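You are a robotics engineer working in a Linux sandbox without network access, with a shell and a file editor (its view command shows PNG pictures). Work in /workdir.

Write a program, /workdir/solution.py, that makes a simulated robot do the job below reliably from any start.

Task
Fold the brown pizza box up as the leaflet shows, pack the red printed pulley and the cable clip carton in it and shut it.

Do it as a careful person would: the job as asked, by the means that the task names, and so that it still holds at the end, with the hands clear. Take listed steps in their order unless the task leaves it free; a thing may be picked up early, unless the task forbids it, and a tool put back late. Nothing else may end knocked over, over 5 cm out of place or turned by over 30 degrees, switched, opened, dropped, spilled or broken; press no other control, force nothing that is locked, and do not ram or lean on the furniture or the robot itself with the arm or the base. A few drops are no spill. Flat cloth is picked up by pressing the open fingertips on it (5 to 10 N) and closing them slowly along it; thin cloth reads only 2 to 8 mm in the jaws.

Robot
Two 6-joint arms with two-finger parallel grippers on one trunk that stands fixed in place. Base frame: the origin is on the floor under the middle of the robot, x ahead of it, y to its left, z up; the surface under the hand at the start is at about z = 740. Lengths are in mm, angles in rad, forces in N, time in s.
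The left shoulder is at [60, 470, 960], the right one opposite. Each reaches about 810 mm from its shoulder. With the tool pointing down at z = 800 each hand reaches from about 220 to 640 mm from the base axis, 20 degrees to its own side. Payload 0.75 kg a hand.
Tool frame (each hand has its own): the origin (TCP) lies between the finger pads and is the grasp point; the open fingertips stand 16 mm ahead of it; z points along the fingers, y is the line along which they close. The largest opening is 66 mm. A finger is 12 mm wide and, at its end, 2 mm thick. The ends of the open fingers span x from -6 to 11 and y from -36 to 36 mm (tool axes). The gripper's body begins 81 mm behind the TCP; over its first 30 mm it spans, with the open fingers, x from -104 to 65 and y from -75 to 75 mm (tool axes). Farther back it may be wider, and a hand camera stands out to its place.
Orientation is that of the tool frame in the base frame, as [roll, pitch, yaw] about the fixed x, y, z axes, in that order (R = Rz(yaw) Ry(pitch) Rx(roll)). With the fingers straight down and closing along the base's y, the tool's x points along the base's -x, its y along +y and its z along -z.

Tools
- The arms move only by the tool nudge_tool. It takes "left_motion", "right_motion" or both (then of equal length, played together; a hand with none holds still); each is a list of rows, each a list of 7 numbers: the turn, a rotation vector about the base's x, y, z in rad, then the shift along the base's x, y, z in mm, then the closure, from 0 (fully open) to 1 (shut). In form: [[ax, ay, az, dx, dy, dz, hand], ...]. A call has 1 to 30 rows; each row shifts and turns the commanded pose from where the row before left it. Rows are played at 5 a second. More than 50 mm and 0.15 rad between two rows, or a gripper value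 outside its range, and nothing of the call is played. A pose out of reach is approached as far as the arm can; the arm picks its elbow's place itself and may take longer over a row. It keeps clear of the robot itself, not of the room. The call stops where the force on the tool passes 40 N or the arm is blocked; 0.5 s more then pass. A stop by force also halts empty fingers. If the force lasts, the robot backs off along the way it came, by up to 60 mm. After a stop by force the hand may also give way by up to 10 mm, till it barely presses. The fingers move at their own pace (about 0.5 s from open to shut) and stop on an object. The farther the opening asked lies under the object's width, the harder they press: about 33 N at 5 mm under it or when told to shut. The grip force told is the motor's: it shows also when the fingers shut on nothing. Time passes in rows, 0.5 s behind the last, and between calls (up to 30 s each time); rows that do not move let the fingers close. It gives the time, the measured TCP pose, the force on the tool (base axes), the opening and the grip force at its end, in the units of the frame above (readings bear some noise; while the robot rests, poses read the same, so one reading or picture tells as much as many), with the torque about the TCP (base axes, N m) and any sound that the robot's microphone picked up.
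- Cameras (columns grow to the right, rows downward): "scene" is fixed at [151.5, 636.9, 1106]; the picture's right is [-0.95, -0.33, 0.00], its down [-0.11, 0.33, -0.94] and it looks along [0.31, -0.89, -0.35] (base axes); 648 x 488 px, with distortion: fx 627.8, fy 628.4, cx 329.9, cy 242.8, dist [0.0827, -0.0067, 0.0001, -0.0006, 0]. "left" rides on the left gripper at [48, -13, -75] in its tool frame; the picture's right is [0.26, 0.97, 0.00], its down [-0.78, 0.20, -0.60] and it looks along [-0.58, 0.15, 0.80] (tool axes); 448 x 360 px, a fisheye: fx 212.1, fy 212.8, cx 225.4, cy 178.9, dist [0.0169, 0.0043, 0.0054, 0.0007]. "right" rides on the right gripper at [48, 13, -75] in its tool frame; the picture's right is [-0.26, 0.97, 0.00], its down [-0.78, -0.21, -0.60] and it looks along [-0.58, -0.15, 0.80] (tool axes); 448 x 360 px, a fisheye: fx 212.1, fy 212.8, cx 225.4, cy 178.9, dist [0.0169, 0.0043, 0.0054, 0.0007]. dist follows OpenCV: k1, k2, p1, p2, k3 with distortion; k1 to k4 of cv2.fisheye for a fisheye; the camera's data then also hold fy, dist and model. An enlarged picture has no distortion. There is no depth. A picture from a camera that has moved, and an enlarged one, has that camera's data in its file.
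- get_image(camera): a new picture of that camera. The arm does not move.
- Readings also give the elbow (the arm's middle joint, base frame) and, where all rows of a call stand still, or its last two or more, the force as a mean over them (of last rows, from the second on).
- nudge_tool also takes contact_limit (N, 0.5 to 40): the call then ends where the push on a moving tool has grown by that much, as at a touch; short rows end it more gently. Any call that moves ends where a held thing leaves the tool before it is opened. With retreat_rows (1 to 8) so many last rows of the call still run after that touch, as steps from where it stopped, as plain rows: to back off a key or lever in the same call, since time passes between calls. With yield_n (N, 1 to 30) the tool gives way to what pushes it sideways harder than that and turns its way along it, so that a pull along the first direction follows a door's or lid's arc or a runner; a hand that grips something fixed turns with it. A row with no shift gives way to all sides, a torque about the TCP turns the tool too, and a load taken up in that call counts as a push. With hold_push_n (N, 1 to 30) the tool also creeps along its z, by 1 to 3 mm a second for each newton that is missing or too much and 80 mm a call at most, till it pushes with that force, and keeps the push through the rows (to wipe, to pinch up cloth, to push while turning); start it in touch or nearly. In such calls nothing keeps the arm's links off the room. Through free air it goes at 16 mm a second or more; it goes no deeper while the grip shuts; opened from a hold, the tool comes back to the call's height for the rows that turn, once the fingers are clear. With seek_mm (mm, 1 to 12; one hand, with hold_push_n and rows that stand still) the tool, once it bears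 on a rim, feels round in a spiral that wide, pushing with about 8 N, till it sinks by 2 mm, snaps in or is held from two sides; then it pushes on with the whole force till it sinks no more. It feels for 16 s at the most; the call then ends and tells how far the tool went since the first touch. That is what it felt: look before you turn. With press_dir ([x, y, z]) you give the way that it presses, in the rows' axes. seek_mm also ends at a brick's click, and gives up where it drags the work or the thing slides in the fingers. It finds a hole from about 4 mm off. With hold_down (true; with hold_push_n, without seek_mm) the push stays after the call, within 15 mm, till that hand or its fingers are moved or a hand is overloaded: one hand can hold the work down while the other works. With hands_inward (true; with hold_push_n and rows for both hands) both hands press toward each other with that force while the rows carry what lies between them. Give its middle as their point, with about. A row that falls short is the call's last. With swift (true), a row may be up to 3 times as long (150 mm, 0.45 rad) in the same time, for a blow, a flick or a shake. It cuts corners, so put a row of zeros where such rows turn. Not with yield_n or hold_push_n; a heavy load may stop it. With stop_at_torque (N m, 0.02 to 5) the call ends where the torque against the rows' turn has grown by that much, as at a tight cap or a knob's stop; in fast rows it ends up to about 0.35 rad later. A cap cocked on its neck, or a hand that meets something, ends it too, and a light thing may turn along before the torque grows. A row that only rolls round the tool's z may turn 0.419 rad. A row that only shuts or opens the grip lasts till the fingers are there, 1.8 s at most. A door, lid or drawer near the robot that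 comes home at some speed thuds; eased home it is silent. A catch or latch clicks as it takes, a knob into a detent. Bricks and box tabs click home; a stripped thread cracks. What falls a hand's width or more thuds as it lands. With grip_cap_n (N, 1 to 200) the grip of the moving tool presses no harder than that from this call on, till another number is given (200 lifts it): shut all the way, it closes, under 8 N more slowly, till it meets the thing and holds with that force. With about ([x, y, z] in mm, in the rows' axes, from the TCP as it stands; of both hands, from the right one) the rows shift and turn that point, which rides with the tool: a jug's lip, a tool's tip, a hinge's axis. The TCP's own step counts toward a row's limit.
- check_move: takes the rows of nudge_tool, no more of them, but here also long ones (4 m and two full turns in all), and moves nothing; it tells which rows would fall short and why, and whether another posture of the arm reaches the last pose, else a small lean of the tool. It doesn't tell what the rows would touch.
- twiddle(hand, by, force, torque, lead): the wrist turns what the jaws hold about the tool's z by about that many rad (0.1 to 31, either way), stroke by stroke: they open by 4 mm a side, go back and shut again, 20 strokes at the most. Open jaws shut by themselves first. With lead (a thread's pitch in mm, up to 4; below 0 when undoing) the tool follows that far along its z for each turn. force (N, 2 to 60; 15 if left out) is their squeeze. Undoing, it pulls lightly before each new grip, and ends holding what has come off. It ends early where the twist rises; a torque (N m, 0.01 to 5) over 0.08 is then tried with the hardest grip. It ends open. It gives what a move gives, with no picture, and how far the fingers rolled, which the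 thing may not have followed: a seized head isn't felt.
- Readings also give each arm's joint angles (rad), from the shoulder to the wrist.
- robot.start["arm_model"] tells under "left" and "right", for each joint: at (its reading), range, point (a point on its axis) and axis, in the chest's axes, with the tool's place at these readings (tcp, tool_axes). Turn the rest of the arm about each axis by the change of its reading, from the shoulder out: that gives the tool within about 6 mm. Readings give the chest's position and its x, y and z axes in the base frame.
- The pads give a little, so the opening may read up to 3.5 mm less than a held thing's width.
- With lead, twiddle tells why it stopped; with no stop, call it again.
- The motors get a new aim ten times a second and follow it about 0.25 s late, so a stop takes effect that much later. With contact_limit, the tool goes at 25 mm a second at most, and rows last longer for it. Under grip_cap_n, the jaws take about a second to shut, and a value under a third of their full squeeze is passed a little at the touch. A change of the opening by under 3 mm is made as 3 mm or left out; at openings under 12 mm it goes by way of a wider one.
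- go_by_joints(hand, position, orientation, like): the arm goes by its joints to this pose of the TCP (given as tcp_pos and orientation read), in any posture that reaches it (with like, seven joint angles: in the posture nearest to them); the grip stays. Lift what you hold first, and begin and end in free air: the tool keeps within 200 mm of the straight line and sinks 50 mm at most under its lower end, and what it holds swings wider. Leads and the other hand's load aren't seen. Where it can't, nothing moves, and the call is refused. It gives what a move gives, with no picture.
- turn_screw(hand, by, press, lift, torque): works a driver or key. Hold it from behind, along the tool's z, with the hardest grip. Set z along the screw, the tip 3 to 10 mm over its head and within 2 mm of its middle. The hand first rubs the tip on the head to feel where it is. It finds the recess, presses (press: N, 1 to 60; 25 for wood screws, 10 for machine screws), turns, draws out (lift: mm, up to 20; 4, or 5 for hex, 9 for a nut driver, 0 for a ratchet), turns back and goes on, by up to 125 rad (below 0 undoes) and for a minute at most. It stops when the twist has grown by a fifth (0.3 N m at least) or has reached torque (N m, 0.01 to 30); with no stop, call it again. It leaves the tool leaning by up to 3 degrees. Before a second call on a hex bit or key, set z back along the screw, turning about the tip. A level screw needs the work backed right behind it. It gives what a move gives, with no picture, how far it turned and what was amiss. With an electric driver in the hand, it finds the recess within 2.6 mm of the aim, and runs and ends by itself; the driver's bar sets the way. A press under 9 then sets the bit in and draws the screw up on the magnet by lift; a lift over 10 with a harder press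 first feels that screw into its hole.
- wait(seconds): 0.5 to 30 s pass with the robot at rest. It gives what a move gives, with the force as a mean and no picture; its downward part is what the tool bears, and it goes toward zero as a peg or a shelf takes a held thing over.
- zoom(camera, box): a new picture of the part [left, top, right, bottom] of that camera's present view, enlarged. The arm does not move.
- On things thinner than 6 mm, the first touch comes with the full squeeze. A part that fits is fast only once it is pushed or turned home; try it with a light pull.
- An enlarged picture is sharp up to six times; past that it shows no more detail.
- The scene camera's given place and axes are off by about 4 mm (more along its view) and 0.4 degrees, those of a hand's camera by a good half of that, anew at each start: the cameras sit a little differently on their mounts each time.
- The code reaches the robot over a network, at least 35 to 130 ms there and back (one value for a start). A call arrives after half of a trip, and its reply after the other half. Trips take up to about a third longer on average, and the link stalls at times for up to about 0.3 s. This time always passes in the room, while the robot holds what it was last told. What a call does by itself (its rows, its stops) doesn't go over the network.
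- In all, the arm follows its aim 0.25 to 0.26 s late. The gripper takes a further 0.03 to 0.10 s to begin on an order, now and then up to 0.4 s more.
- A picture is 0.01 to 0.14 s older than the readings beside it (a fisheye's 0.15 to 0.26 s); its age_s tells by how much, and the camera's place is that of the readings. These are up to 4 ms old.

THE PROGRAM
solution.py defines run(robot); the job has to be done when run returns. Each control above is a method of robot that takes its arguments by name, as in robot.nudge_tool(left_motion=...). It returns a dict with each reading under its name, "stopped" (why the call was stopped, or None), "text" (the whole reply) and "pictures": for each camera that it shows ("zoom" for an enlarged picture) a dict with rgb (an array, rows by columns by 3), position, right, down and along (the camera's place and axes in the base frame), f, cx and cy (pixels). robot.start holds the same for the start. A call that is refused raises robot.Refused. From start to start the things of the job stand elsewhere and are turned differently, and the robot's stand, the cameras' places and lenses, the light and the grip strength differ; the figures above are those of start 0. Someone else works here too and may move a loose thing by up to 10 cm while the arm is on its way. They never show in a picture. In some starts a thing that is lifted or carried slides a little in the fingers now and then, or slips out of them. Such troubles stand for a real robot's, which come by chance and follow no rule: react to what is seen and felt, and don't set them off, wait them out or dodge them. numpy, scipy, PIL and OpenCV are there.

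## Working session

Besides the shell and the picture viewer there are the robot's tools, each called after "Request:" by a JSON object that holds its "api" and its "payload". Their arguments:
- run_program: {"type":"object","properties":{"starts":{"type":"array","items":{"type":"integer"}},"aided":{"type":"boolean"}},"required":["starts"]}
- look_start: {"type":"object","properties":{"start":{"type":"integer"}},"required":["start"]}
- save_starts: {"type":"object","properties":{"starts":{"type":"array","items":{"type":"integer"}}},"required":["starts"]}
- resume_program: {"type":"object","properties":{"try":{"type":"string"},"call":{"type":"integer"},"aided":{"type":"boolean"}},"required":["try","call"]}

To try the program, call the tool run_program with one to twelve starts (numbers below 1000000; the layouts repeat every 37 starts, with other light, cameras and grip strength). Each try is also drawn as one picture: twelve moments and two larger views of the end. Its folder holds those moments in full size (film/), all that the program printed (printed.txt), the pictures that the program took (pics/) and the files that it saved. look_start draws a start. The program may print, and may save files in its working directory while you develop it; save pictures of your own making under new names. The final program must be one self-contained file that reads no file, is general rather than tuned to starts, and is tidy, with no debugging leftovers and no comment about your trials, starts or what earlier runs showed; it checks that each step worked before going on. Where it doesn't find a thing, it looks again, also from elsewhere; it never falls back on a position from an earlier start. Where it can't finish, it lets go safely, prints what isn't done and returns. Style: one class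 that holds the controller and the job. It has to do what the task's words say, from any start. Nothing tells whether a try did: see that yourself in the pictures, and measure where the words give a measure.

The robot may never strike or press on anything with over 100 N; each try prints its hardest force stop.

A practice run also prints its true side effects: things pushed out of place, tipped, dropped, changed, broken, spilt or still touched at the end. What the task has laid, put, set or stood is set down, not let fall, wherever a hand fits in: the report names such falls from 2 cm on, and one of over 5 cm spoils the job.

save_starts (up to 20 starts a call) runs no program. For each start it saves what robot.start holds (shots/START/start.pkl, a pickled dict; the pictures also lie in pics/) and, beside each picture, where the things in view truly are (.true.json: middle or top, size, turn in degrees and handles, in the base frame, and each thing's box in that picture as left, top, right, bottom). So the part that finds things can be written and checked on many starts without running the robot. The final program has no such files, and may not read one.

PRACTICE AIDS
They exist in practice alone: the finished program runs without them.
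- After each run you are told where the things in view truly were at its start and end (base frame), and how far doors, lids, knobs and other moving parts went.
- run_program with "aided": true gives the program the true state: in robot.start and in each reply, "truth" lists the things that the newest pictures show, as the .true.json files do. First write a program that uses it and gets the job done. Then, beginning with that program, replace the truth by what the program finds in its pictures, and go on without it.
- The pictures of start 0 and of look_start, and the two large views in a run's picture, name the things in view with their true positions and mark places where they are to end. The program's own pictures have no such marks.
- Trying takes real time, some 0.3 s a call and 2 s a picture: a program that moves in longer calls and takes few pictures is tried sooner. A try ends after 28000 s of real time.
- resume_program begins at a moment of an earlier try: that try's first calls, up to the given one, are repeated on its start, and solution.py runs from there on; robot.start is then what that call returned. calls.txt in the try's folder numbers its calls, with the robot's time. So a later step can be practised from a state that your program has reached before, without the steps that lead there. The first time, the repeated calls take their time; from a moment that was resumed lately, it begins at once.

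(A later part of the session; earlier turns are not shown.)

```bash
cd /workdir; wc dev/p*.py; ls
```

```text
  205  1131  8330 dev/p1_head.py
  182  1080 10373 dev/p2_motion.py
  335  2224 19728 dev/p3_vision.py
  226  1862 14839 dev/p4_job.py
   85   577  5017 dev/p5_pack.py
  370  2317 20675 dev/p6_run.py
 1403  9191 78962 total
cl
dev
dev_062
dev_063
dev_075
lg
lgs
lj
lk
lp
ls_
m1.png
m2.png
m3.png
pics
runs
shots
solution.py
start0
```

```bash
cd /workdir; cat dev/p1_head.py dev/p2_motion.py
```

```text
"""Fold the pizza box as its leaflet shows, pack the pulley and the carton, and shut it.

Lengths are in mm, forces in N. The box frame has its origin under the middle of the box's floor,
X toward the far side wall and Y toward the front wall.
"""
import re
from contextlib import suppress
from itertools import product
from types import SimpleNamespace

import cv2
import numpy as np
from scipy.spatial.transform import Rotation

HANDS = ("left", "right")
OTHER = {"left": "right", "right": "left"}
OUTWARD = {"left": 1, "right": -1}
TABLE = 740.0
CARD = 2.6
EX, EY, EZ = np.eye(3)

# The arms: joints in use, their dead band from friction (rad) and their stiffness (N mm / rad).
JOINTS = [0, 1, 3, 4, 5, 6]
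DEAD_BAND = np.array([3.0, 11.5, 7.0, 3.0, 4.0, 2.0]) * 1e-3
STIFFNESS = np.array([65.0, 240.0, 380.0, 50.0, 120.0, 40.0]) * 1e3
WRIST, LEAST_BEND = 4, 0.1
SPAN = 66.0
TIP = np.array([4.0, 0.0, 16.0])
HOLD, SHOVE = 23.0, 15.0
GOOD_FIT = 0.55


def mirrored(half):
    return half + [(-x, y) for x, y in reversed(half)]


# The blank lying flat: panel -> parent, a point of its crease, the axis that folds it up, its outline.
PANELS = {
    "floor": (None, (0, 0), EZ, mirrored([(81.5, -86.6), (81.5, 86.6)])),
    "front": ("floor", (0, 86.6), EX, mirrored([(81.5, 86.6), (81.5, 135.6)])),
    "rim": ("front", (0, 135.6), EX, mirrored([(78.7, 135.6), (78.7, 142.5)])),
    "inner": ("rim", (0, 142.5), EX, mirrored([(78.7, 142.5), (75.5, 189.1), (61.5, 189.1), (60, 192),
                                               (28.5, 192), (27, 189.1)])),
    "back": ("floor", (0, -86.6), -EX, mirrored([(81.5, -135.7), (81.5, -86.6)])),
    "lid": ("back", (0, -135.7), -EX, mirrored([(77.4, -298.7), (77.4, -135.7)])),
    "flap": ("lid", (0, -298.7), -EX, mirrored([(60.5, -339), (72, -298.7)])),
}
SIDES = {"near": -1, "far": 1}
for _side, _sign in SIDES.items():
    for _part, _parent, _crease, _axis, _outline in (
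        ("wall", "floor", (81.5, 0), -_sign * EY, [(81.5, -83.3), (130.5, -83.3), (130.5, 83.3), (81.5, 83.3)]),
        ("front ear", _side + " wall", (0, 83.3), EX,
         [(84.5, 83.3), (128.5, 83.3), (128.5, 122.3), (118, 142.6), (84.5, 142.6)]),
        ("back ear", _side + " wall", (0, -83.3), -EX,
         [(84.5, -140.3), (118.5, -140.3), (128.5, -120.5), (128.5, -83.3), (84.5, -83.3)]),
        ("wing", "lid", (77.4, 0), -_sign * EY,
         [(77.4, -290.9), (118, -276.4), (118, -187.4), (110, -171), (100, -156), (89, -146.5), (77.4, -141.8)]),
    ):
        PANELS[f"{_side} {_part}"] = (_parent, (_sign * _crease[0], _crease[1]), _axis,
                                      [(_sign * x, y) for x, y in _outline][::_sign])

# The things to pack: the colour channel that marks them, their outline, the part of their top that lacks
# that colour, their width in the jaws and their place along Y in the box.
ITEM_HEIGHT = 17.0
ITEMS = {
    "carton": SimpleNamespace(channel=2, levels=(0.2, 0.36), outline=mirrored([(21, -35), (21, 35)]),
                              plain=[(-21, -35), (7, -35), (7, 35), (-21, 35)], width=42, slot=-46),
    "pulley": SimpleNamespace(channel=0, levels=(0.5, 0.8), plain=None, width=48, slot=14,
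                              outline=[(24 * np.cos(a), 24 * np.sin(a)) for a in np.arange(16) * np.pi / 8]),
}

# The estimate: the box's x, y and yaw, each crease's angle, and for each hand the offsets of its joints
# and of its camera on the mount. The last six numbers take up the play of the arm in a single picture.
CREASE = {name: 2 + index for index, name in enumerate(PANELS) if index}
OFFSETS = {"left": slice(17, 23), "right": slice(29, 35)}
MOUNT = {"left": slice(23, 29), "right": slice(35, 41)}
PLAY = slice(41, 47)


class Trouble(Exception):
    """A step that can't be finished."""


class Slip(Trouble):
    """Something has left the fingers."""


def unit(v):
    v = np.asarray(v, float)
    return v / np.linalg.norm(v)


def spin(vector):
    return cv2.Rodrigues(np.asarray(vector, float))[0]


def turn(axis, degrees):
    return spin(np.asarray(axis, float) * np.radians(degrees))


def rotvec(matrix):
    return Rotation.from_matrix(matrix).as_rotvec()


def frame(rotation=np.eye(3), position=(0, 0, 0)):
    pose = np.eye(4)
    pose[:3, :3], pose[:3, 3] = rotation, position
    return pose


def carry(pose, points):
    return np.asarray(points, float) @ pose[:3, :3].T + pose[:3, 3]


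def nudged(pose, twist):
    return frame(spin(twist[3:]) @ pose[:3, :3], pose[:3, 3] + twist[:3])


def raised(waypoint, height):
    return SimpleNamespace(**{**vars(waypoint), "pose": nudged(waypoint.pose, np.r_[height * EZ, 0, 0, 0])})


def twist_between(a, b):
    return np.r_[b[:3, 3] - a[:3, 3], rotvec(b[:3, :3] @ a[:3, :3].T)]


def attitude(yaw, lean_x=0.0, lean_y=0.0):
    """Fingers down, closing along Y turned by yaw, the wrist leaning toward +X and +Y (degrees)."""
    return turn(EX, -lean_y) @ turn(EY, lean_x) @ turn(EZ, yaw) @ np.diag([-1.0, 1.0, -1.0])


def project(lens, points):
    """Pixels of points given in the axes of a fisheye camera."""
    radius = np.hypot(points[..., 0], points[..., 1]) + 1e-9
    angle = np.arctan2(radius, points[..., 2])
    bent = angle * np.polyval([*lens["dist"][3::-1], 1], angle ** 2) / radius
    return points[..., :2] * bent[..., None] * (lens["f"], lens["fy"]) + (lens["cx"], lens["cy"])


def sample(image, pixels):
    pixels = np.clip(pixels, -9, 2000).astype(np.float32)
    return cv2.remap(image, pixels[..., 0], pixels[..., 1], cv2.INTER_LINEAR)


def strongest_step(image, usable, pixels, normals, reach, least, most=np.inf):
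    """Along each normal, how far off the image drops most steeply, and whether that is a clear edge."""
    offsets = np.arange(-reach - 2, reach + 2.01, 0.5)
    line = pixels[:, None] + normals[:, None] * offsets[:, None]
    values, valid = sample(image, line), sample(usable, line) > 0.99
    drop = (values[:, :-6] - values[:, 6:]) * (valid[:, :-6] & valid[:, 3:-3] & valid[:, 6:])
    drop[drop > most] = 0
    nearness = 1 - 0.3 * (offsets[4:-4] / reach) ** 2
    best, row = (drop[:, 1:-1] * nearness).argmax(1) + 1, np.arange(len(pixels))
    before, peak, after = drop[row, best - 1], drop[row, best], drop[row, best + 1]
    fine = np.clip(0.25 * (before - after) / np.minimum(before - 2 * peak + after, -1e-6), -0.5, 0.5)
    return offsets[best + 3] + fine, (peak > least) & (before > 0) & (after > 0)


def climb(score, start, steps, scales):
    """Step each number up and down, in ever smaller steps, as long as the score grows."""
    best, value = np.array(start, float), score(start)
    for scale in scales:
        for _ in range(8):
            before = value
            for step in np.diag(steps)[np.flatnonzero(steps)] * scale:
                for trial in (best + step, best - step):
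                    gained = score(trial)
                    if gained > value:
                        best, value = trial, gained
                        break
            if value == before:
                break
    return best


def painted(shape, polygons):
    mask = np.zeros(shape, np.uint8)
    for polygon in np.round(polygons * 8).astype(np.int32):
        cv2.fillPoly(mask, [polygon], 1, shift=3)
    return mask


def ring(outline, count=48):
    """A fixed number of points round an outline, its corners among them."""
    corners = np.array([*outline, outline[0]], float)
    steps = np.minimum(np.arange(count) / (count // len(outline)), len(outline))
    return np.column_stack([np.interp(steps, np.arange(len(corners)), values) for values in corners.T])


def along_outline(outline, step):
    """Points along a counter-clockwise outline, with their tangents and outward normals."""
    outline, found = np.array(outline, float), []
    for a, b in zip(outline, np.roll(outline, -1, 0)):
        length = np.linalg.norm(b - a)
        if length > 8:
            count, (tx, ty) = max(1, int(length / step)), (b - a) / length
            for share in (np.arange(count) + 0.5) / count:
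                found.append([[*(a + (b - a) * share), CARD / 2], [tx, ty, 0], [ty, -tx, 0]])
    return np.array(found).reshape(-1, 3, 3)


GROUND = frame(position=TABLE * EZ)
RINGS = {name: ring(panel[3]) for name, panel in PANELS.items()}
EDGES = {name: along_outline(panel[3], 6) for name, panel in PANELS.items()}


class Job:
    def __init__(self, robot):
        self.robot = robot
        self.reading = robot.start
        self.arms = {hand: self.make_arm(hand) for hand in HANDS}
        self.start_estimate()
        self.bearing, self.clicks, self.room, self.doubts = np.zeros(3), 0, None, []
        self.locked = self.settled = False
        for hand, arm in self.arms.items():
            arm.goal = self.pose(hand)

    # ------------------------------------------------------------------ the arms

    def make_arm(self, hand):
        model, chest = self.reading["arm_model"][hand], np.array(self.reading["chest position"])
        axes = np.array(model["axis"])[JOINTS]
        home = np.array(model["at"])[JOINTS]
        tool = Rotation.from_matrix(np.array(model["tool_axes"]).T).as_matrix()
        limits = np.array(model["range"])[JOINTS]
        limits[WRIST, 0] = LEAST_BEND
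        return SimpleNamespace(
            home=home, limits=limits, points=np.array(model["point"])[JOINTS] + chest,
            axes=axes / np.linalg.norm(axes, axis=1)[:, None], tool=frame(tool, np.array(model["tcp"]) + chest),
            joints=home, command=self.read_pose(hand), goal=None, heading=np.zeros(6), bias=np.zeros(6),
            push=np.zeros(3), width=SPAN)

    def read_pose(self, hand):
        rotation = Rotation.from_euler("xyz", self.reading[hand + "_orientation"]).as_matrix()
        return frame(rotation, self.reading[hand + "_tcp_pos"])

    def read_joints(self, hand):
        return np.array(self.reading[hand + "_joint angles"])[JOINTS]

    def force(self, hand):
        return np.array(self.reading[hand + "_force"])

    def opening(self, hand):
        return self.reading[hand + "_gripper_width"]

    def forward(self, hand, joints):
        """The tool's pose and Jacobian at these joint angles."""
        arm, pose, axes, points = self.arms[hand], np.eye(4), [], []
        for axis, point, angle in zip(arm.axes, arm.points, joints - arm.home):
            axes.append(pose[:3, :3] @ axis)
            points.append(carry(pose, point))
            rotation = spin(axis * angle)
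            pose = pose @ frame(rotation, point - rotation @ point)
        pose, axes = pose @ arm.tool, np.array(axes)
        return pose, np.vstack([np.cross(axes, pose[:3, 3] - points).T, axes.T])

    def inverse(self, hand, pose, joints):
        """Joint angles for a pose, sought from the given ones; their Jacobian; what is missing in mm."""
        scale = np.array([1, 1, 1, 200, 200, 200.0])
        for _ in range(30):
            now, jacobian = self.forward(hand, joints)
            error = twist_between(now, pose) * scale
            if np.abs(error).max() < 0.02:
                break
            weighted = jacobian * scale[:, None]
            step = np.linalg.solve(weighted.T @ weighted + 9 * np.eye(6), weighted.T @ error)
            joints = joints + step * min(1, 0.3 / np.abs(step).max())
        return joints, jacobian, np.abs(error).max()

    def to_shoulder(self, hand, place):
        """The level way from a place in the base frame to a hand's shoulder."""
        return self.arms[hand].points[0][:2] - np.asarray(place)[..., :2]

    def pose(self, hand):
        """Where the tool truly is, by its reading and the offsets found for its joints."""
        jacobian = self.forward(hand, self.read_joints(hand))[1]
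        return nudged(self.read_pose(hand), jacobian @ self.joint_offsets(hand))

    def tip(self, hand, finger=0):
        """A fingertip (finger -1 or 1), or the point between both, in the box frame."""
        point = TIP + EY * finger * self.opening(hand) / 2
        return carry(np.linalg.inv(self.box_frame()) @ self.pose(hand), point)

    def aim(self, point, rotation, width=0.0, finger=0, stride=45.0, push=(0, 0, 0), base=None):
        """A waypoint that brings a fingertip to a point of the box frame, pushing with a force."""
        base = self.box_frame() if base is None else base
        position = np.asarray(point, float) - rotation @ (TIP + EY * finger * width / 2)
        return SimpleNamespace(pose=base @ frame(rotation, position), width=width, stride=stride,
                               push=base[:3, :3] @ np.asarray(push, float))

    def shifted(self, hand, shift=(0, 0, 0), width=None, stride=45.0, push=(0, 0, 0)):
        """A waypoint at the hand's present goal, shifted along the box frame's axes."""
        arm, axes = self.arms[hand], self.box_frame()[:3, :3]
        return SimpleNamespace(pose=nudged(arm.goal, np.r_[axes @ shift, 0, 0, 0]), stride=stride,
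                               width=arm.width if width is None else width, push=axes @ np.asarray(push, float))

    def rows_for(self, hand, waypoints):
        """The rows that take a hand through the waypoints, each with the arm's state after it."""
        arm, rows = SimpleNamespace(**vars(self.arms[hand])), []
        for point in waypoints:
            start, start_push, way = arm.goal, arm.push, twist_between(arm.goal, point.pose)
            count = int(max(1, np.ceil(np.linalg.norm(way[:3]) / point.stride - 0.01),
                            np.ceil(np.linalg.norm(way[3:]) / 0.13)))
            for share in np.arange(1, count + 1) / count:
                pose = nudged(start, way * share)
                joints, jacobian, missing = self.inverse(hand, pose, arm.joints)
                if missing > 3 or (joints < arm.limits[:, 0]).any() or (joints > arm.limits[:, 1]).any():
                    raise Trouble(f"the {hand} hand can't reach {pose[:3, 3].round()}")
                arm.heading = np.clip(arm.heading + (joints - arm.joints) / 0.0015, -1, 1)
                arm.joints, arm.goal, arm.push = joints, pose, start_push + (point.push - start_push) * share
                lead = arm.bias + DEAD_BAND * arm.heading - self.joint_offsets(hand) + jacobian[:3].T @ arm.push / STIFFNESS
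                command = self.forward(hand, joints + lead)[0] @ np.linalg.inv(self.forward(hand, joints)[0]) @ pose
                step = twist_between(arm.command, command)
                parts = int(max(1, np.ceil(np.linalg.norm(step[:3]) / 49.5), np.ceil(np.linalg.norm(step[3:]) / 0.148)))
                for _ in range(parts):
                    arm.command, arm.width = nudged(arm.command, step / parts), point.width
                    row = [*(step[3:] / parts), *(step[:3] / parts), 1 - point.width / SPAN]
                    rows.append(([float(value) for value in row], dict(vars(arm))))
        return rows

    def move(self, tracks, free=False, **options):
        """Play waypoints (hand -> list) together. A hand that ends in free air learns how far it sags."""
        plans = {hand: self.rows_for(hand, waypoints) for hand, waypoints in tracks.items()}
        count = max(map(len, plans.values()))
        for plan in plans.values():
            plan += [([0.0] * 6 + plan[-1][0][6:], plan[-1][1])] * (count - len(plan))
        for first in range(0, count, 30):
            motion = {hand + "_motion": [row for row, _ in plan[first:first + 30]] for hand, plan in plans.items()}
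            try:
                self.reading, self.settled = self.robot.nudge_tool(**motion, **options), False
            except self.robot.Refused as refusal:
                raise Trouble(f"a move was refused: {refusal}") from refusal
            for hand, plan in plans.items():
                vars(self.arms[hand]).update(plan[:first + 30][-1][1])
            self.clicks += self.reading["text"].count("click")
            if self.reading["stopped"]:
                for hand in HANDS:
                    self.start_afresh(hand)
                raise (Slip if "left the tool" in self.reading["stopped"] else Trouble)(self.reading["stopped"])
            shortfall = max(map(float, re.findall(r"short by ([\d.]+) mm", self.reading["text"])), default=0)
            if shortfall > 5 + max(np.linalg.norm(self.arms[hand].push) for hand in tracks):
                raise Trouble("a hand fell short of its way")
        for hand in tracks if free else ():
            if np.linalg.norm(self.force(hand)) < 12:
                self.learn_sag(hand)

    def dwell(self, seconds):
        if seconds:
            self.reading, self.settled = self.robot.wait(seconds=seconds), True

    def press_on(self, tracks):
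        """Move to single waypoints even if card slides out from between the fingers, which ends a call."""
        for _ in range(3):
            with suppress(Slip):
                return self.move(tracks)
        return self.move(tracks)

    def start_afresh(self, hand):
        """After a stop the robot's command is the measured pose."""
        arm = self.arms[hand]
        arm.command, arm.goal, arm.joints = self.read_pose(hand), self.pose(hand), self.read_joints(hand)
        arm.heading, arm.push = np.zeros(6), np.zeros(3)

    def learn_sag(self, hand):
        arm = self.arms[hand]
        jacobian = self.forward(hand, arm.joints)[1] * np.array([1, 1, 1, 200, 200, 200.0])[:, None]
        error = twist_between(self.pose(hand), arm.goal) * [1, 1, 1, 200, 200, 200]
        change = np.linalg.solve(jacobian.T @ jacobian + 900 * np.eye(6), jacobian.T @ error)
        arm.bias = np.clip(arm.bias + 0.7 * change, -0.04, 0.04)

    def lag(self, hand):
        """How far the tool is from its goal, along the box frame's axes."""
        return self.box_frame()[:3, :3].T @ (self.pose(hand)[:3, 3] - self.arms[hand].goal[:3, 3])

    def touch_down(self, hand, height, push, finger=0):
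        """Lower a fingertip onto a surface at about this height of the box frame and keep pushing on it."""
        arm, before, feel = self.arms[hand], self.force(hand)[2], (0, 0, -4)
        slope = np.abs(arm.goal[2, 0]) * 8.5
        gap = self.tip(hand, finger)[2] - self.lag(hand)[2] - height - slope - 1
        self.move({hand: [self.shifted(hand, (0, 0, -gap), stride=12), self.shifted(hand, (0, 0, -gap), push=feel)]})
        for _ in range(8):
            if self.force(hand)[2] - before > 5:
                arm.goal, arm.joints, arm.heading = self.pose(hand), self.read_joints(hand), np.zeros(6)
                self.move({hand: [self.shifted(hand, push=-push * EZ)] * 4})
                return self.tip(hand, finger)[2]
            self.move({hand: [self.shifted(hand, (0, 0, -2), push=feel)]})
        raise Trouble(f"the {hand} hand finds nothing to bear on")
```

```bash
cd /workdir; cat dev/p4_job.py
```

```text
    # ------------------------------------------------------------------ folding

    def hold(self, hand, point, rotation):
        """Press the card onto the table with a shut hand."""
        self.move({hand: [self.aim((*point, z), rotation) for z in (75, 14)]}, free=True)
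        self.touch_down(hand, CARD, 16)
        self.bearing = -16 * EZ
        for force in (HOLD + 6, HOLD):
            self.bearing = self.bearing + self.box_frame()[:3, :3].T @ self.force(hand) - force * EZ
            self.move({hand: [self.shifted(hand, push=self.bearing)] * 4})

    def let_go(self, hand):
        self.move({hand: [self.shifted(hand), self.shifted(hand, (0, 0, 75))]})

    def leaning(self, hand, places, yaw=-90, least=10):
        """An attitude in the base frame that leans toward the shoulder as far as it takes to reach these places."""
        ways = self.to_shoulder(hand, places)
        way = ways[np.linalg.norm(ways, axis=1).argmax()]
        lean = max(least, np.degrees(np.arcsin(np.clip((np.linalg.norm(way) - 550) / 216, 0, 0.62))))
        way = unit(way) if lean > least else unit(way * (0, 1))
        return turn(np.cross(EZ, (*way, 0)), lean) @ attitude(yaw)

    def drag(self, target, spots):
        """Slide the box to x, y and yaw under both hands, which bear on these spots of it."""
        start = self.state[:3].copy()
        distance = np.linalg.norm((target - start) * (1, 1, 3))
        stages = [self.box_frame(place) for place in np.linspace(start, target, int(distance / 12) + 2)]
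        paths = {hand: np.array([carry(stage, (*spot, 0)) - TABLE * EZ for stage in stages]) for hand, spot in spots.items()}
        rotations = {hand: self.leaning(hand, path, least=15) for hand, path in paths.items()}
        self.move({hand: [self.aim(path[0] + z * EZ, rotations[hand], base=GROUND) for z in (90, 16)]
                   for hand, path in paths.items()}, free=True)
        tracks = {}
        for hand, path in paths.items():
            self.touch_down(hand, CARD, 7)
            offset = self.arms[hand].goal[:3, 3] - self.aim(path[0], rotations[hand], base=GROUND).pose[:3, 3]
            pull = 2.5 * (path[-1] - path[0]) / max(np.linalg.norm(path[-1] - path[0]), 10)
            tracks[hand] = [self.aim(point + offset, rotations[hand], push=pull - 7 * EZ, base=GROUND) for point in (*path[1:], path[-1])]
            tracks[hand] += [self.aim(path[-1] + offset + z * EZ, rotations[hand], push=-down * EZ, base=GROUND)
                             for z, down in ((0, 5), (0, 5), (6, 0), (40, 0))]
        self.move(tracks)
        self.state[:3] = target

    def hook(self, panel, hand, level, rotation):
        """The geometry of catching a panel's free edge with one open finger."""
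        _, crease, axis, outline = PANELS[panel]
        out = np.cross(EZ, axis)
        root = np.array([*crease, 0]) * np.abs(out) + level * np.abs(axis)
        finger = np.sign(rotation[:, 1] @ out)

        def at(reach, z, inward=0.0, down=0.0, stride=45.0, width=SPAN):
            return self.aim(root + reach * out + z * EZ, rotation, width, finger, stride, -inward * out - down * EZ)

        def brace(force):
            return self.shifted(OTHER[hand], push=force * out + self.bearing)

        return at, brace, (np.array(outline) @ out[:2]).max() - root @ out, finger

    def crack(self, panel, hand, level, rotation):
        """Shove a flat panel's edge and raise it till its crease gives, so that it stays a little off the table."""
        at, brace, length, finger = self.hook(panel, hand, level, rotation)
        self.move({hand: [at(length - 8, 75), at(length - 8, 20)]}, free=True)
        self.look(hand)
        clearing = [at(length - 8, 11), at(length + 22, 10, stride=8)] if panel.startswith("far") else []
        self.move({hand: clearing + [at(length + 5, 10)]}, free=True)
        ground = self.touch_down(hand, 0, 9, finger)
        self.move({hand: [at(length, ground, SHOVE * share, 6) for share in (0.2, 0.4)]})
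        down, shares = np.clip(15 - self.force(hand)[2], -4, 10), np.linspace(0.4, 1, 5)
        self.move({hand: [at(length, ground, SHOVE * share, down) for share in shares],
                   OTHER[hand]: [brace(0.56 * SHOVE * share ** 2) for share in shares]})
        start, goal, height = self.tip(hand, finger), 0.0, 0.0
        for step in range(7):
            goal += np.clip(0.6 * (0.39 * length - height), 2.5, 8) if step else 0.36 * length
            self.move({hand: [at(np.sqrt(length ** 2 - height ** 2) - 2, ground + goal, SHOVE, 0, 2.5)]})
            tip = self.tip(hand, finger)
            height = tip[2] - start[2]
            if height > 0.33 * length or np.linalg.norm((tip - start)[:2]) > 12:
                break
        peak = np.arcsin(np.clip(height / length, 0, 0.9))
        easing = ((0.3, 1), (0.5, 0.9), (0.7, 0.7), (0.85, 0.5), (0.9, 0.3), (0.9, 0.1))
        self.move({hand: [at(length * np.cos(peak * (1 - back)), ground + length * np.sin(peak * (1 - back)), share * SHOVE)
                          for back, share in easing] + [at(length + 7, ground + 4)],
                   OTHER[hand]: [brace(0.56 * SHOVE * share) for _, share in easing] + [brace(0)]})
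        self.expect({panel: 4}, 3)

    def bend(self, panel, hand, level, rotation, peak, dwell=0):
        """Reach under a panel's raised edge with one open finger and bend it over to the peak angle."""
        at, brace, length, finger = self.hook(panel, hand, level, rotation)
        first = np.radians(self.angle(panel))
        edge, ground = length * np.cos(first), max(length * np.sin(first) - 10, 0)
        above = [at(edge + 10, 75)] if self.tip(hand)[2] > 50 else []
        self.move({hand: above + [at(edge + 7, max(ground, 10))]}, free=True)
        ground = self.touch_down(hand, 0, 4, finger) if ground < 4 else ground
        reserve = length * np.sin(first) - ground
        self.move({hand: [at(edge, ground, force, 2) for force in (3, 6)]})
        angles = np.linspace(first, np.radians(70), 14)
        forces = np.interp(angles - first, np.radians([0, 15, 35, 55]), [8, 13, 11, 6])
        self.move({hand: [at(length * np.cos(a) - 1, length * np.sin(a) - reserve, force) for a, force in zip(angles, forces)],
                   OTHER[hand]: [brace(0.5 * force) for force in forces]})
        radius = length - 10
        angles = np.radians(np.linspace(75, peak, 8))
        self.move({hand: [at(radius * np.cos(a) + 1.3 * np.sin(a), 1.3 + radius * np.sin(a) - 1.3 * np.cos(a),
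                             5 * np.sin(a), -5 * np.cos(a), width=30) for a in angles],
                   OTHER[hand]: [brace(0)]})
        self.dwell(dwell)
        self.move({hand: [at(0, length, width=30), at(30, length + 12, width=30), at(34, length + 40, width=30)]})

    def behind(self, panel, point, angle, rotation, depth, force=0.0, width=0.0, finger=0, **others):
        """A waypoint at which a finger (0: both, shut), reaching this deep behind a panel, holds it at an angle."""
        pose = self.folded(**{panel: angle}, **others)[panel]
        normal = pose[:3, 2]
        corners = [(x, side * y, -back) for back in (0, depth) for x in (-5 - 0.385 * back, 5 + 0.21 * back)
                   for y in (0.083 * back, 1.2 + 0.46 * back) for side in ([finger] if finger else (-1, 1))]
        standoff = (corners @ rotation.T @ normal).max()
        return self.aim(carry(pose, (*point, -standoff)), rotation, width, finger, push=force * normal)

    def sweep_ear(self, ear, hand, rotation, peak, dwell=4):
        """Push a standing ear inward about its crease, low down so that its wall stays upright."""
        point = np.sign(PANELS[ear][3][0]) * (93, 128)
        finger = np.sign(rotation[0, 1] * point[0])

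        def at(angle, force=0.0, width=30):
            return self.behind(ear, point, angle, rotation, 30, force, width, finger)

        start = at(self.angle(ear) - 26, width=48)
        self.move({hand: [raised(start, 60), raised(start, 12)]}, free=True)
        self.move({hand: [at(angle, 1) for angle in np.linspace(self.angle(ear) - 10, peak, 14)]})
        self.dwell(dwell)
        self.move({hand: [at(peak - 30), at(peak - 60), raised(at(peak - 65), 60)]})
        self.expect({ear: 0.59 * peak}, 6)

    def check_grip(self, hand, width, thing):
        if not max(0.8, width - 4) < self.opening(hand) < width + 4:
            raise Trouble(f"the {hand} hand has no proper hold of {thing}")

    def grip_wall(self, hand, level, rotation):
        """Take the near wall between the fingers from above."""
        self.move({hand: [self.aim((-88, level, z), rotation, SPAN) for z in (85, 50)]}, free=True)
        self.move({hand: [self.aim((-88, level, 22), rotation, SPAN)]}, free=True)
        self.move({hand: [self.aim((x, level, 22), rotation, width) for x, width in ((-86, 40), (-83, 20), (-81.5, 0), (-81.5, 0))]})
        self.check_grip(hand, CARD, "the near wall")

    def on_inner(self, x, angles, rotation, width, side, force, reach=178, stride=45.0):
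        """A waypoint at which one fingertip bears on the back of the inner wall."""
        pose = self.folded(front=angles[0], rim=angles[1], inner=angles[2])["inner"]
        return self.aim(carry(pose, (x, reach, 0)), rotation, width, side * np.sign(rotation[1, 1]), stride, force * pose[:3, 2])

    def raise_front(self, place):
        grip, lean, x = attitude(-90, 0, -25), attitude(0, 0, 33), -44
        finger = np.sign(lean[1, 1])
        self.move({"right": [self.aim((-81.5, 0, 50), grip, stride=8),
                             self.aim((-81.5, 0, 50), grip, stride=12, base=self.box_frame(place))]})
        self.state[:3] = place
        self.move({"right": [self.aim((-81.5, 0, 50), grip)],
                   "left": [self.aim((x, 205, z), lean, 44, finger) for z in (90, 18)]}, free=True)
        self.move({"left": [self.aim((x, 202, 11), lean, 44, finger)]}, free=True)
        ground = self.touch_down("left", 0, 3, finger)
        self.move({"left": [self.aim((x, y, ground + 3.5), lean, 44, finger, 5) for y in (200, 178)]})
        self.move({"right": [self.aim((-81.5, 0, 22), grip, stride=5)] + [self.aim((-81.5, 0, 22), grip, push=-15 * EZ)] * 2})
        track = []
        for front in range(10, 91, 3):
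            give = np.interp(front, [0, 20, 45], [0, 20, 12])
            pose = self.folded(front=front, rim=0.6 * give, inner=0.45 * give)["inner"]
            slope = np.radians(max(52, front + 1.05 * give))
            tip = carry(pose, (x, 192, 0)) - np.interp(front, [10, 40], [18, 14]) * np.array([0, np.cos(slope), np.sin(slope)])
            push = np.interp(front, [10, 20, 60], [2.5, 4.5, 3]) * (turn(EX, front + 10) @ EZ)
            track.append(self.aim(tip + ground * EZ, lean, 44, finger, push=push))
        self.move({"left": track})

    def slide_box(self, place):
        """Take the box by its front wall and slide it to x, y and yaw."""
        grip, start = attitude(0, -12), self.state[:3].copy()
        self.move({"left": [self.aim((0, 83, z), grip, 40) for z in (100, 62)]}, free=True)
        self.move({"left": [self.aim((0, 83, 24), grip, 40)] * 3 + [self.aim((0, 83, 24), grip)] * 2})
        self.check_grip("left", 9, "the front wall")
        count = int(np.linalg.norm((place - start) * (1, 1, 3)) / 20) + 2
        stages = [self.box_frame(stage) for stage in np.linspace(start, place, count)]
        self.move({"left": [self.aim((0, 83, 27), grip, base=stage) for stage in stages]
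                   + [self.aim((0, 83, 23), grip, base=stages[-1])]})
        self.state[:3] = place
        self.move({"left": [self.aim((0, 83, 23), grip, 30)] * 2 + [self.aim((0, 83, 75), grip, 30)]})

    def on_lid(self, back, lid, point, rotation, width=0.0, side=0, force=0.0, along=0.0, off=0.0):
        """A waypoint at which a fingertip bears on the lid's outside, at X and a distance from its crease."""
        pose = self.folded(back=back, lid=lid)["lid"]
        return self.aim(carry(pose, (point[0], -135.7 - point[1], -off)), rotation, width, side * np.sign(rotation[1, 1]),
                        push=pose[:3, :3] @ (0, along, force))

    def against(self, panel, point, rotation, width=0.0, side=0, force=0.0, off=0.0, stride=45.0, **angles):
        """A waypoint at which a fingertip (the one toward side * Y) bears on a panel's outside at these crease angles."""
        pose = self.folded(**angles)[panel]
        return self.aim(carry(pose, (*point, -off)), rotation, width, side * np.sign(rotation[1, 1]), stride, force * pose[:3, 2])

    def raise_back(self):
        """Lift the lid by its flap, pulling it taut so that the back wall's crease gives, then push the wall upright."""
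        def on_flap(back, lid, flap, width=0.0, pull=0.0, depth=26):
            poses = self.folded(back=back, lid=lid, flap=flap)
            return self.aim(carry(poses["flap"], (0, -339 + depth, CARD / 2)), attitude(0, 0, back + lid + flap - 90), width,
                            push=poses["lid"][:3, :3] @ (0, -pull, 0.25 * pull))

        flap = self.angle("flap") + 5
        self.move({"right": [on_flap(0, 0, flap, 30, depth=depth) for depth in (-40, -8)]}, free=True)
        self.move({"right": [on_flap(0, 0, flap, 30)] * 3 + [on_flap(0, 0, flap)] * 2})
        self.check_grip("right", CARD, "the flap")
        lifts = np.arange(2, 52, 4)
        self.move({"right": [on_flap(lift - lid, lid, flap - lift / 3, pull=pull) for lift, lid, pull
                             in zip(lifts, np.interp(lifts, [0, 25, 50], [0, 10, 5]), np.interp(lifts, [0, 14, 38, 50], [0, 9, 9, 3]))]})
        self.dwell(3)

        def under(back, lid, force=0.0, reach=151):
            return self.against("lid", (0, -135.7 - reach), attitude(0, 0, -45 - back / 9), SPAN, -1, force, back=back, lid=lid)

        self.move({"right": [on_flap(back, 1, flap - back / 3) for back in (36, 26, 16)] + [on_flap(16, 1, flap - 12, SPAN)] * 3
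                   + [under(4, 0)]})
        self.move({"right": [under(back, 8, 1) for back in range(6, 91, 7)] + [under(90, lid, 2) for lid in (14, 20, 26, 32)]})
        self.dwell(8)
        self.move({"right": [under(back, lid) for back, lid in ((90, 15), (75, 12), (60, 12), (45, 10))]
                   + [under(45, 10, reach=175), under(45, 5, reach=225)]})

    def astride(self, lid, flap, reach=27, force=0.0, off=0.0):
        """A waypoint with one fingertip on the lid and the other on its flap, this far from the crease, pushing it in."""
        poses = self.folded(back=89, lid=lid, flap=flap)
        top, front = carry(poses["lid"], (0, -278, 0)), carry(poses["flap"], (0, -298.7 - reach, -off))
        _, ahead, up = front - top
        return self.aim((top + front) / 2, attitude(0, 0, np.degrees(np.arctan2(-up, ahead))), np.hypot(ahead, up),
                        push=poses["lid"][:3, :3] @ (0, force, 0))
```

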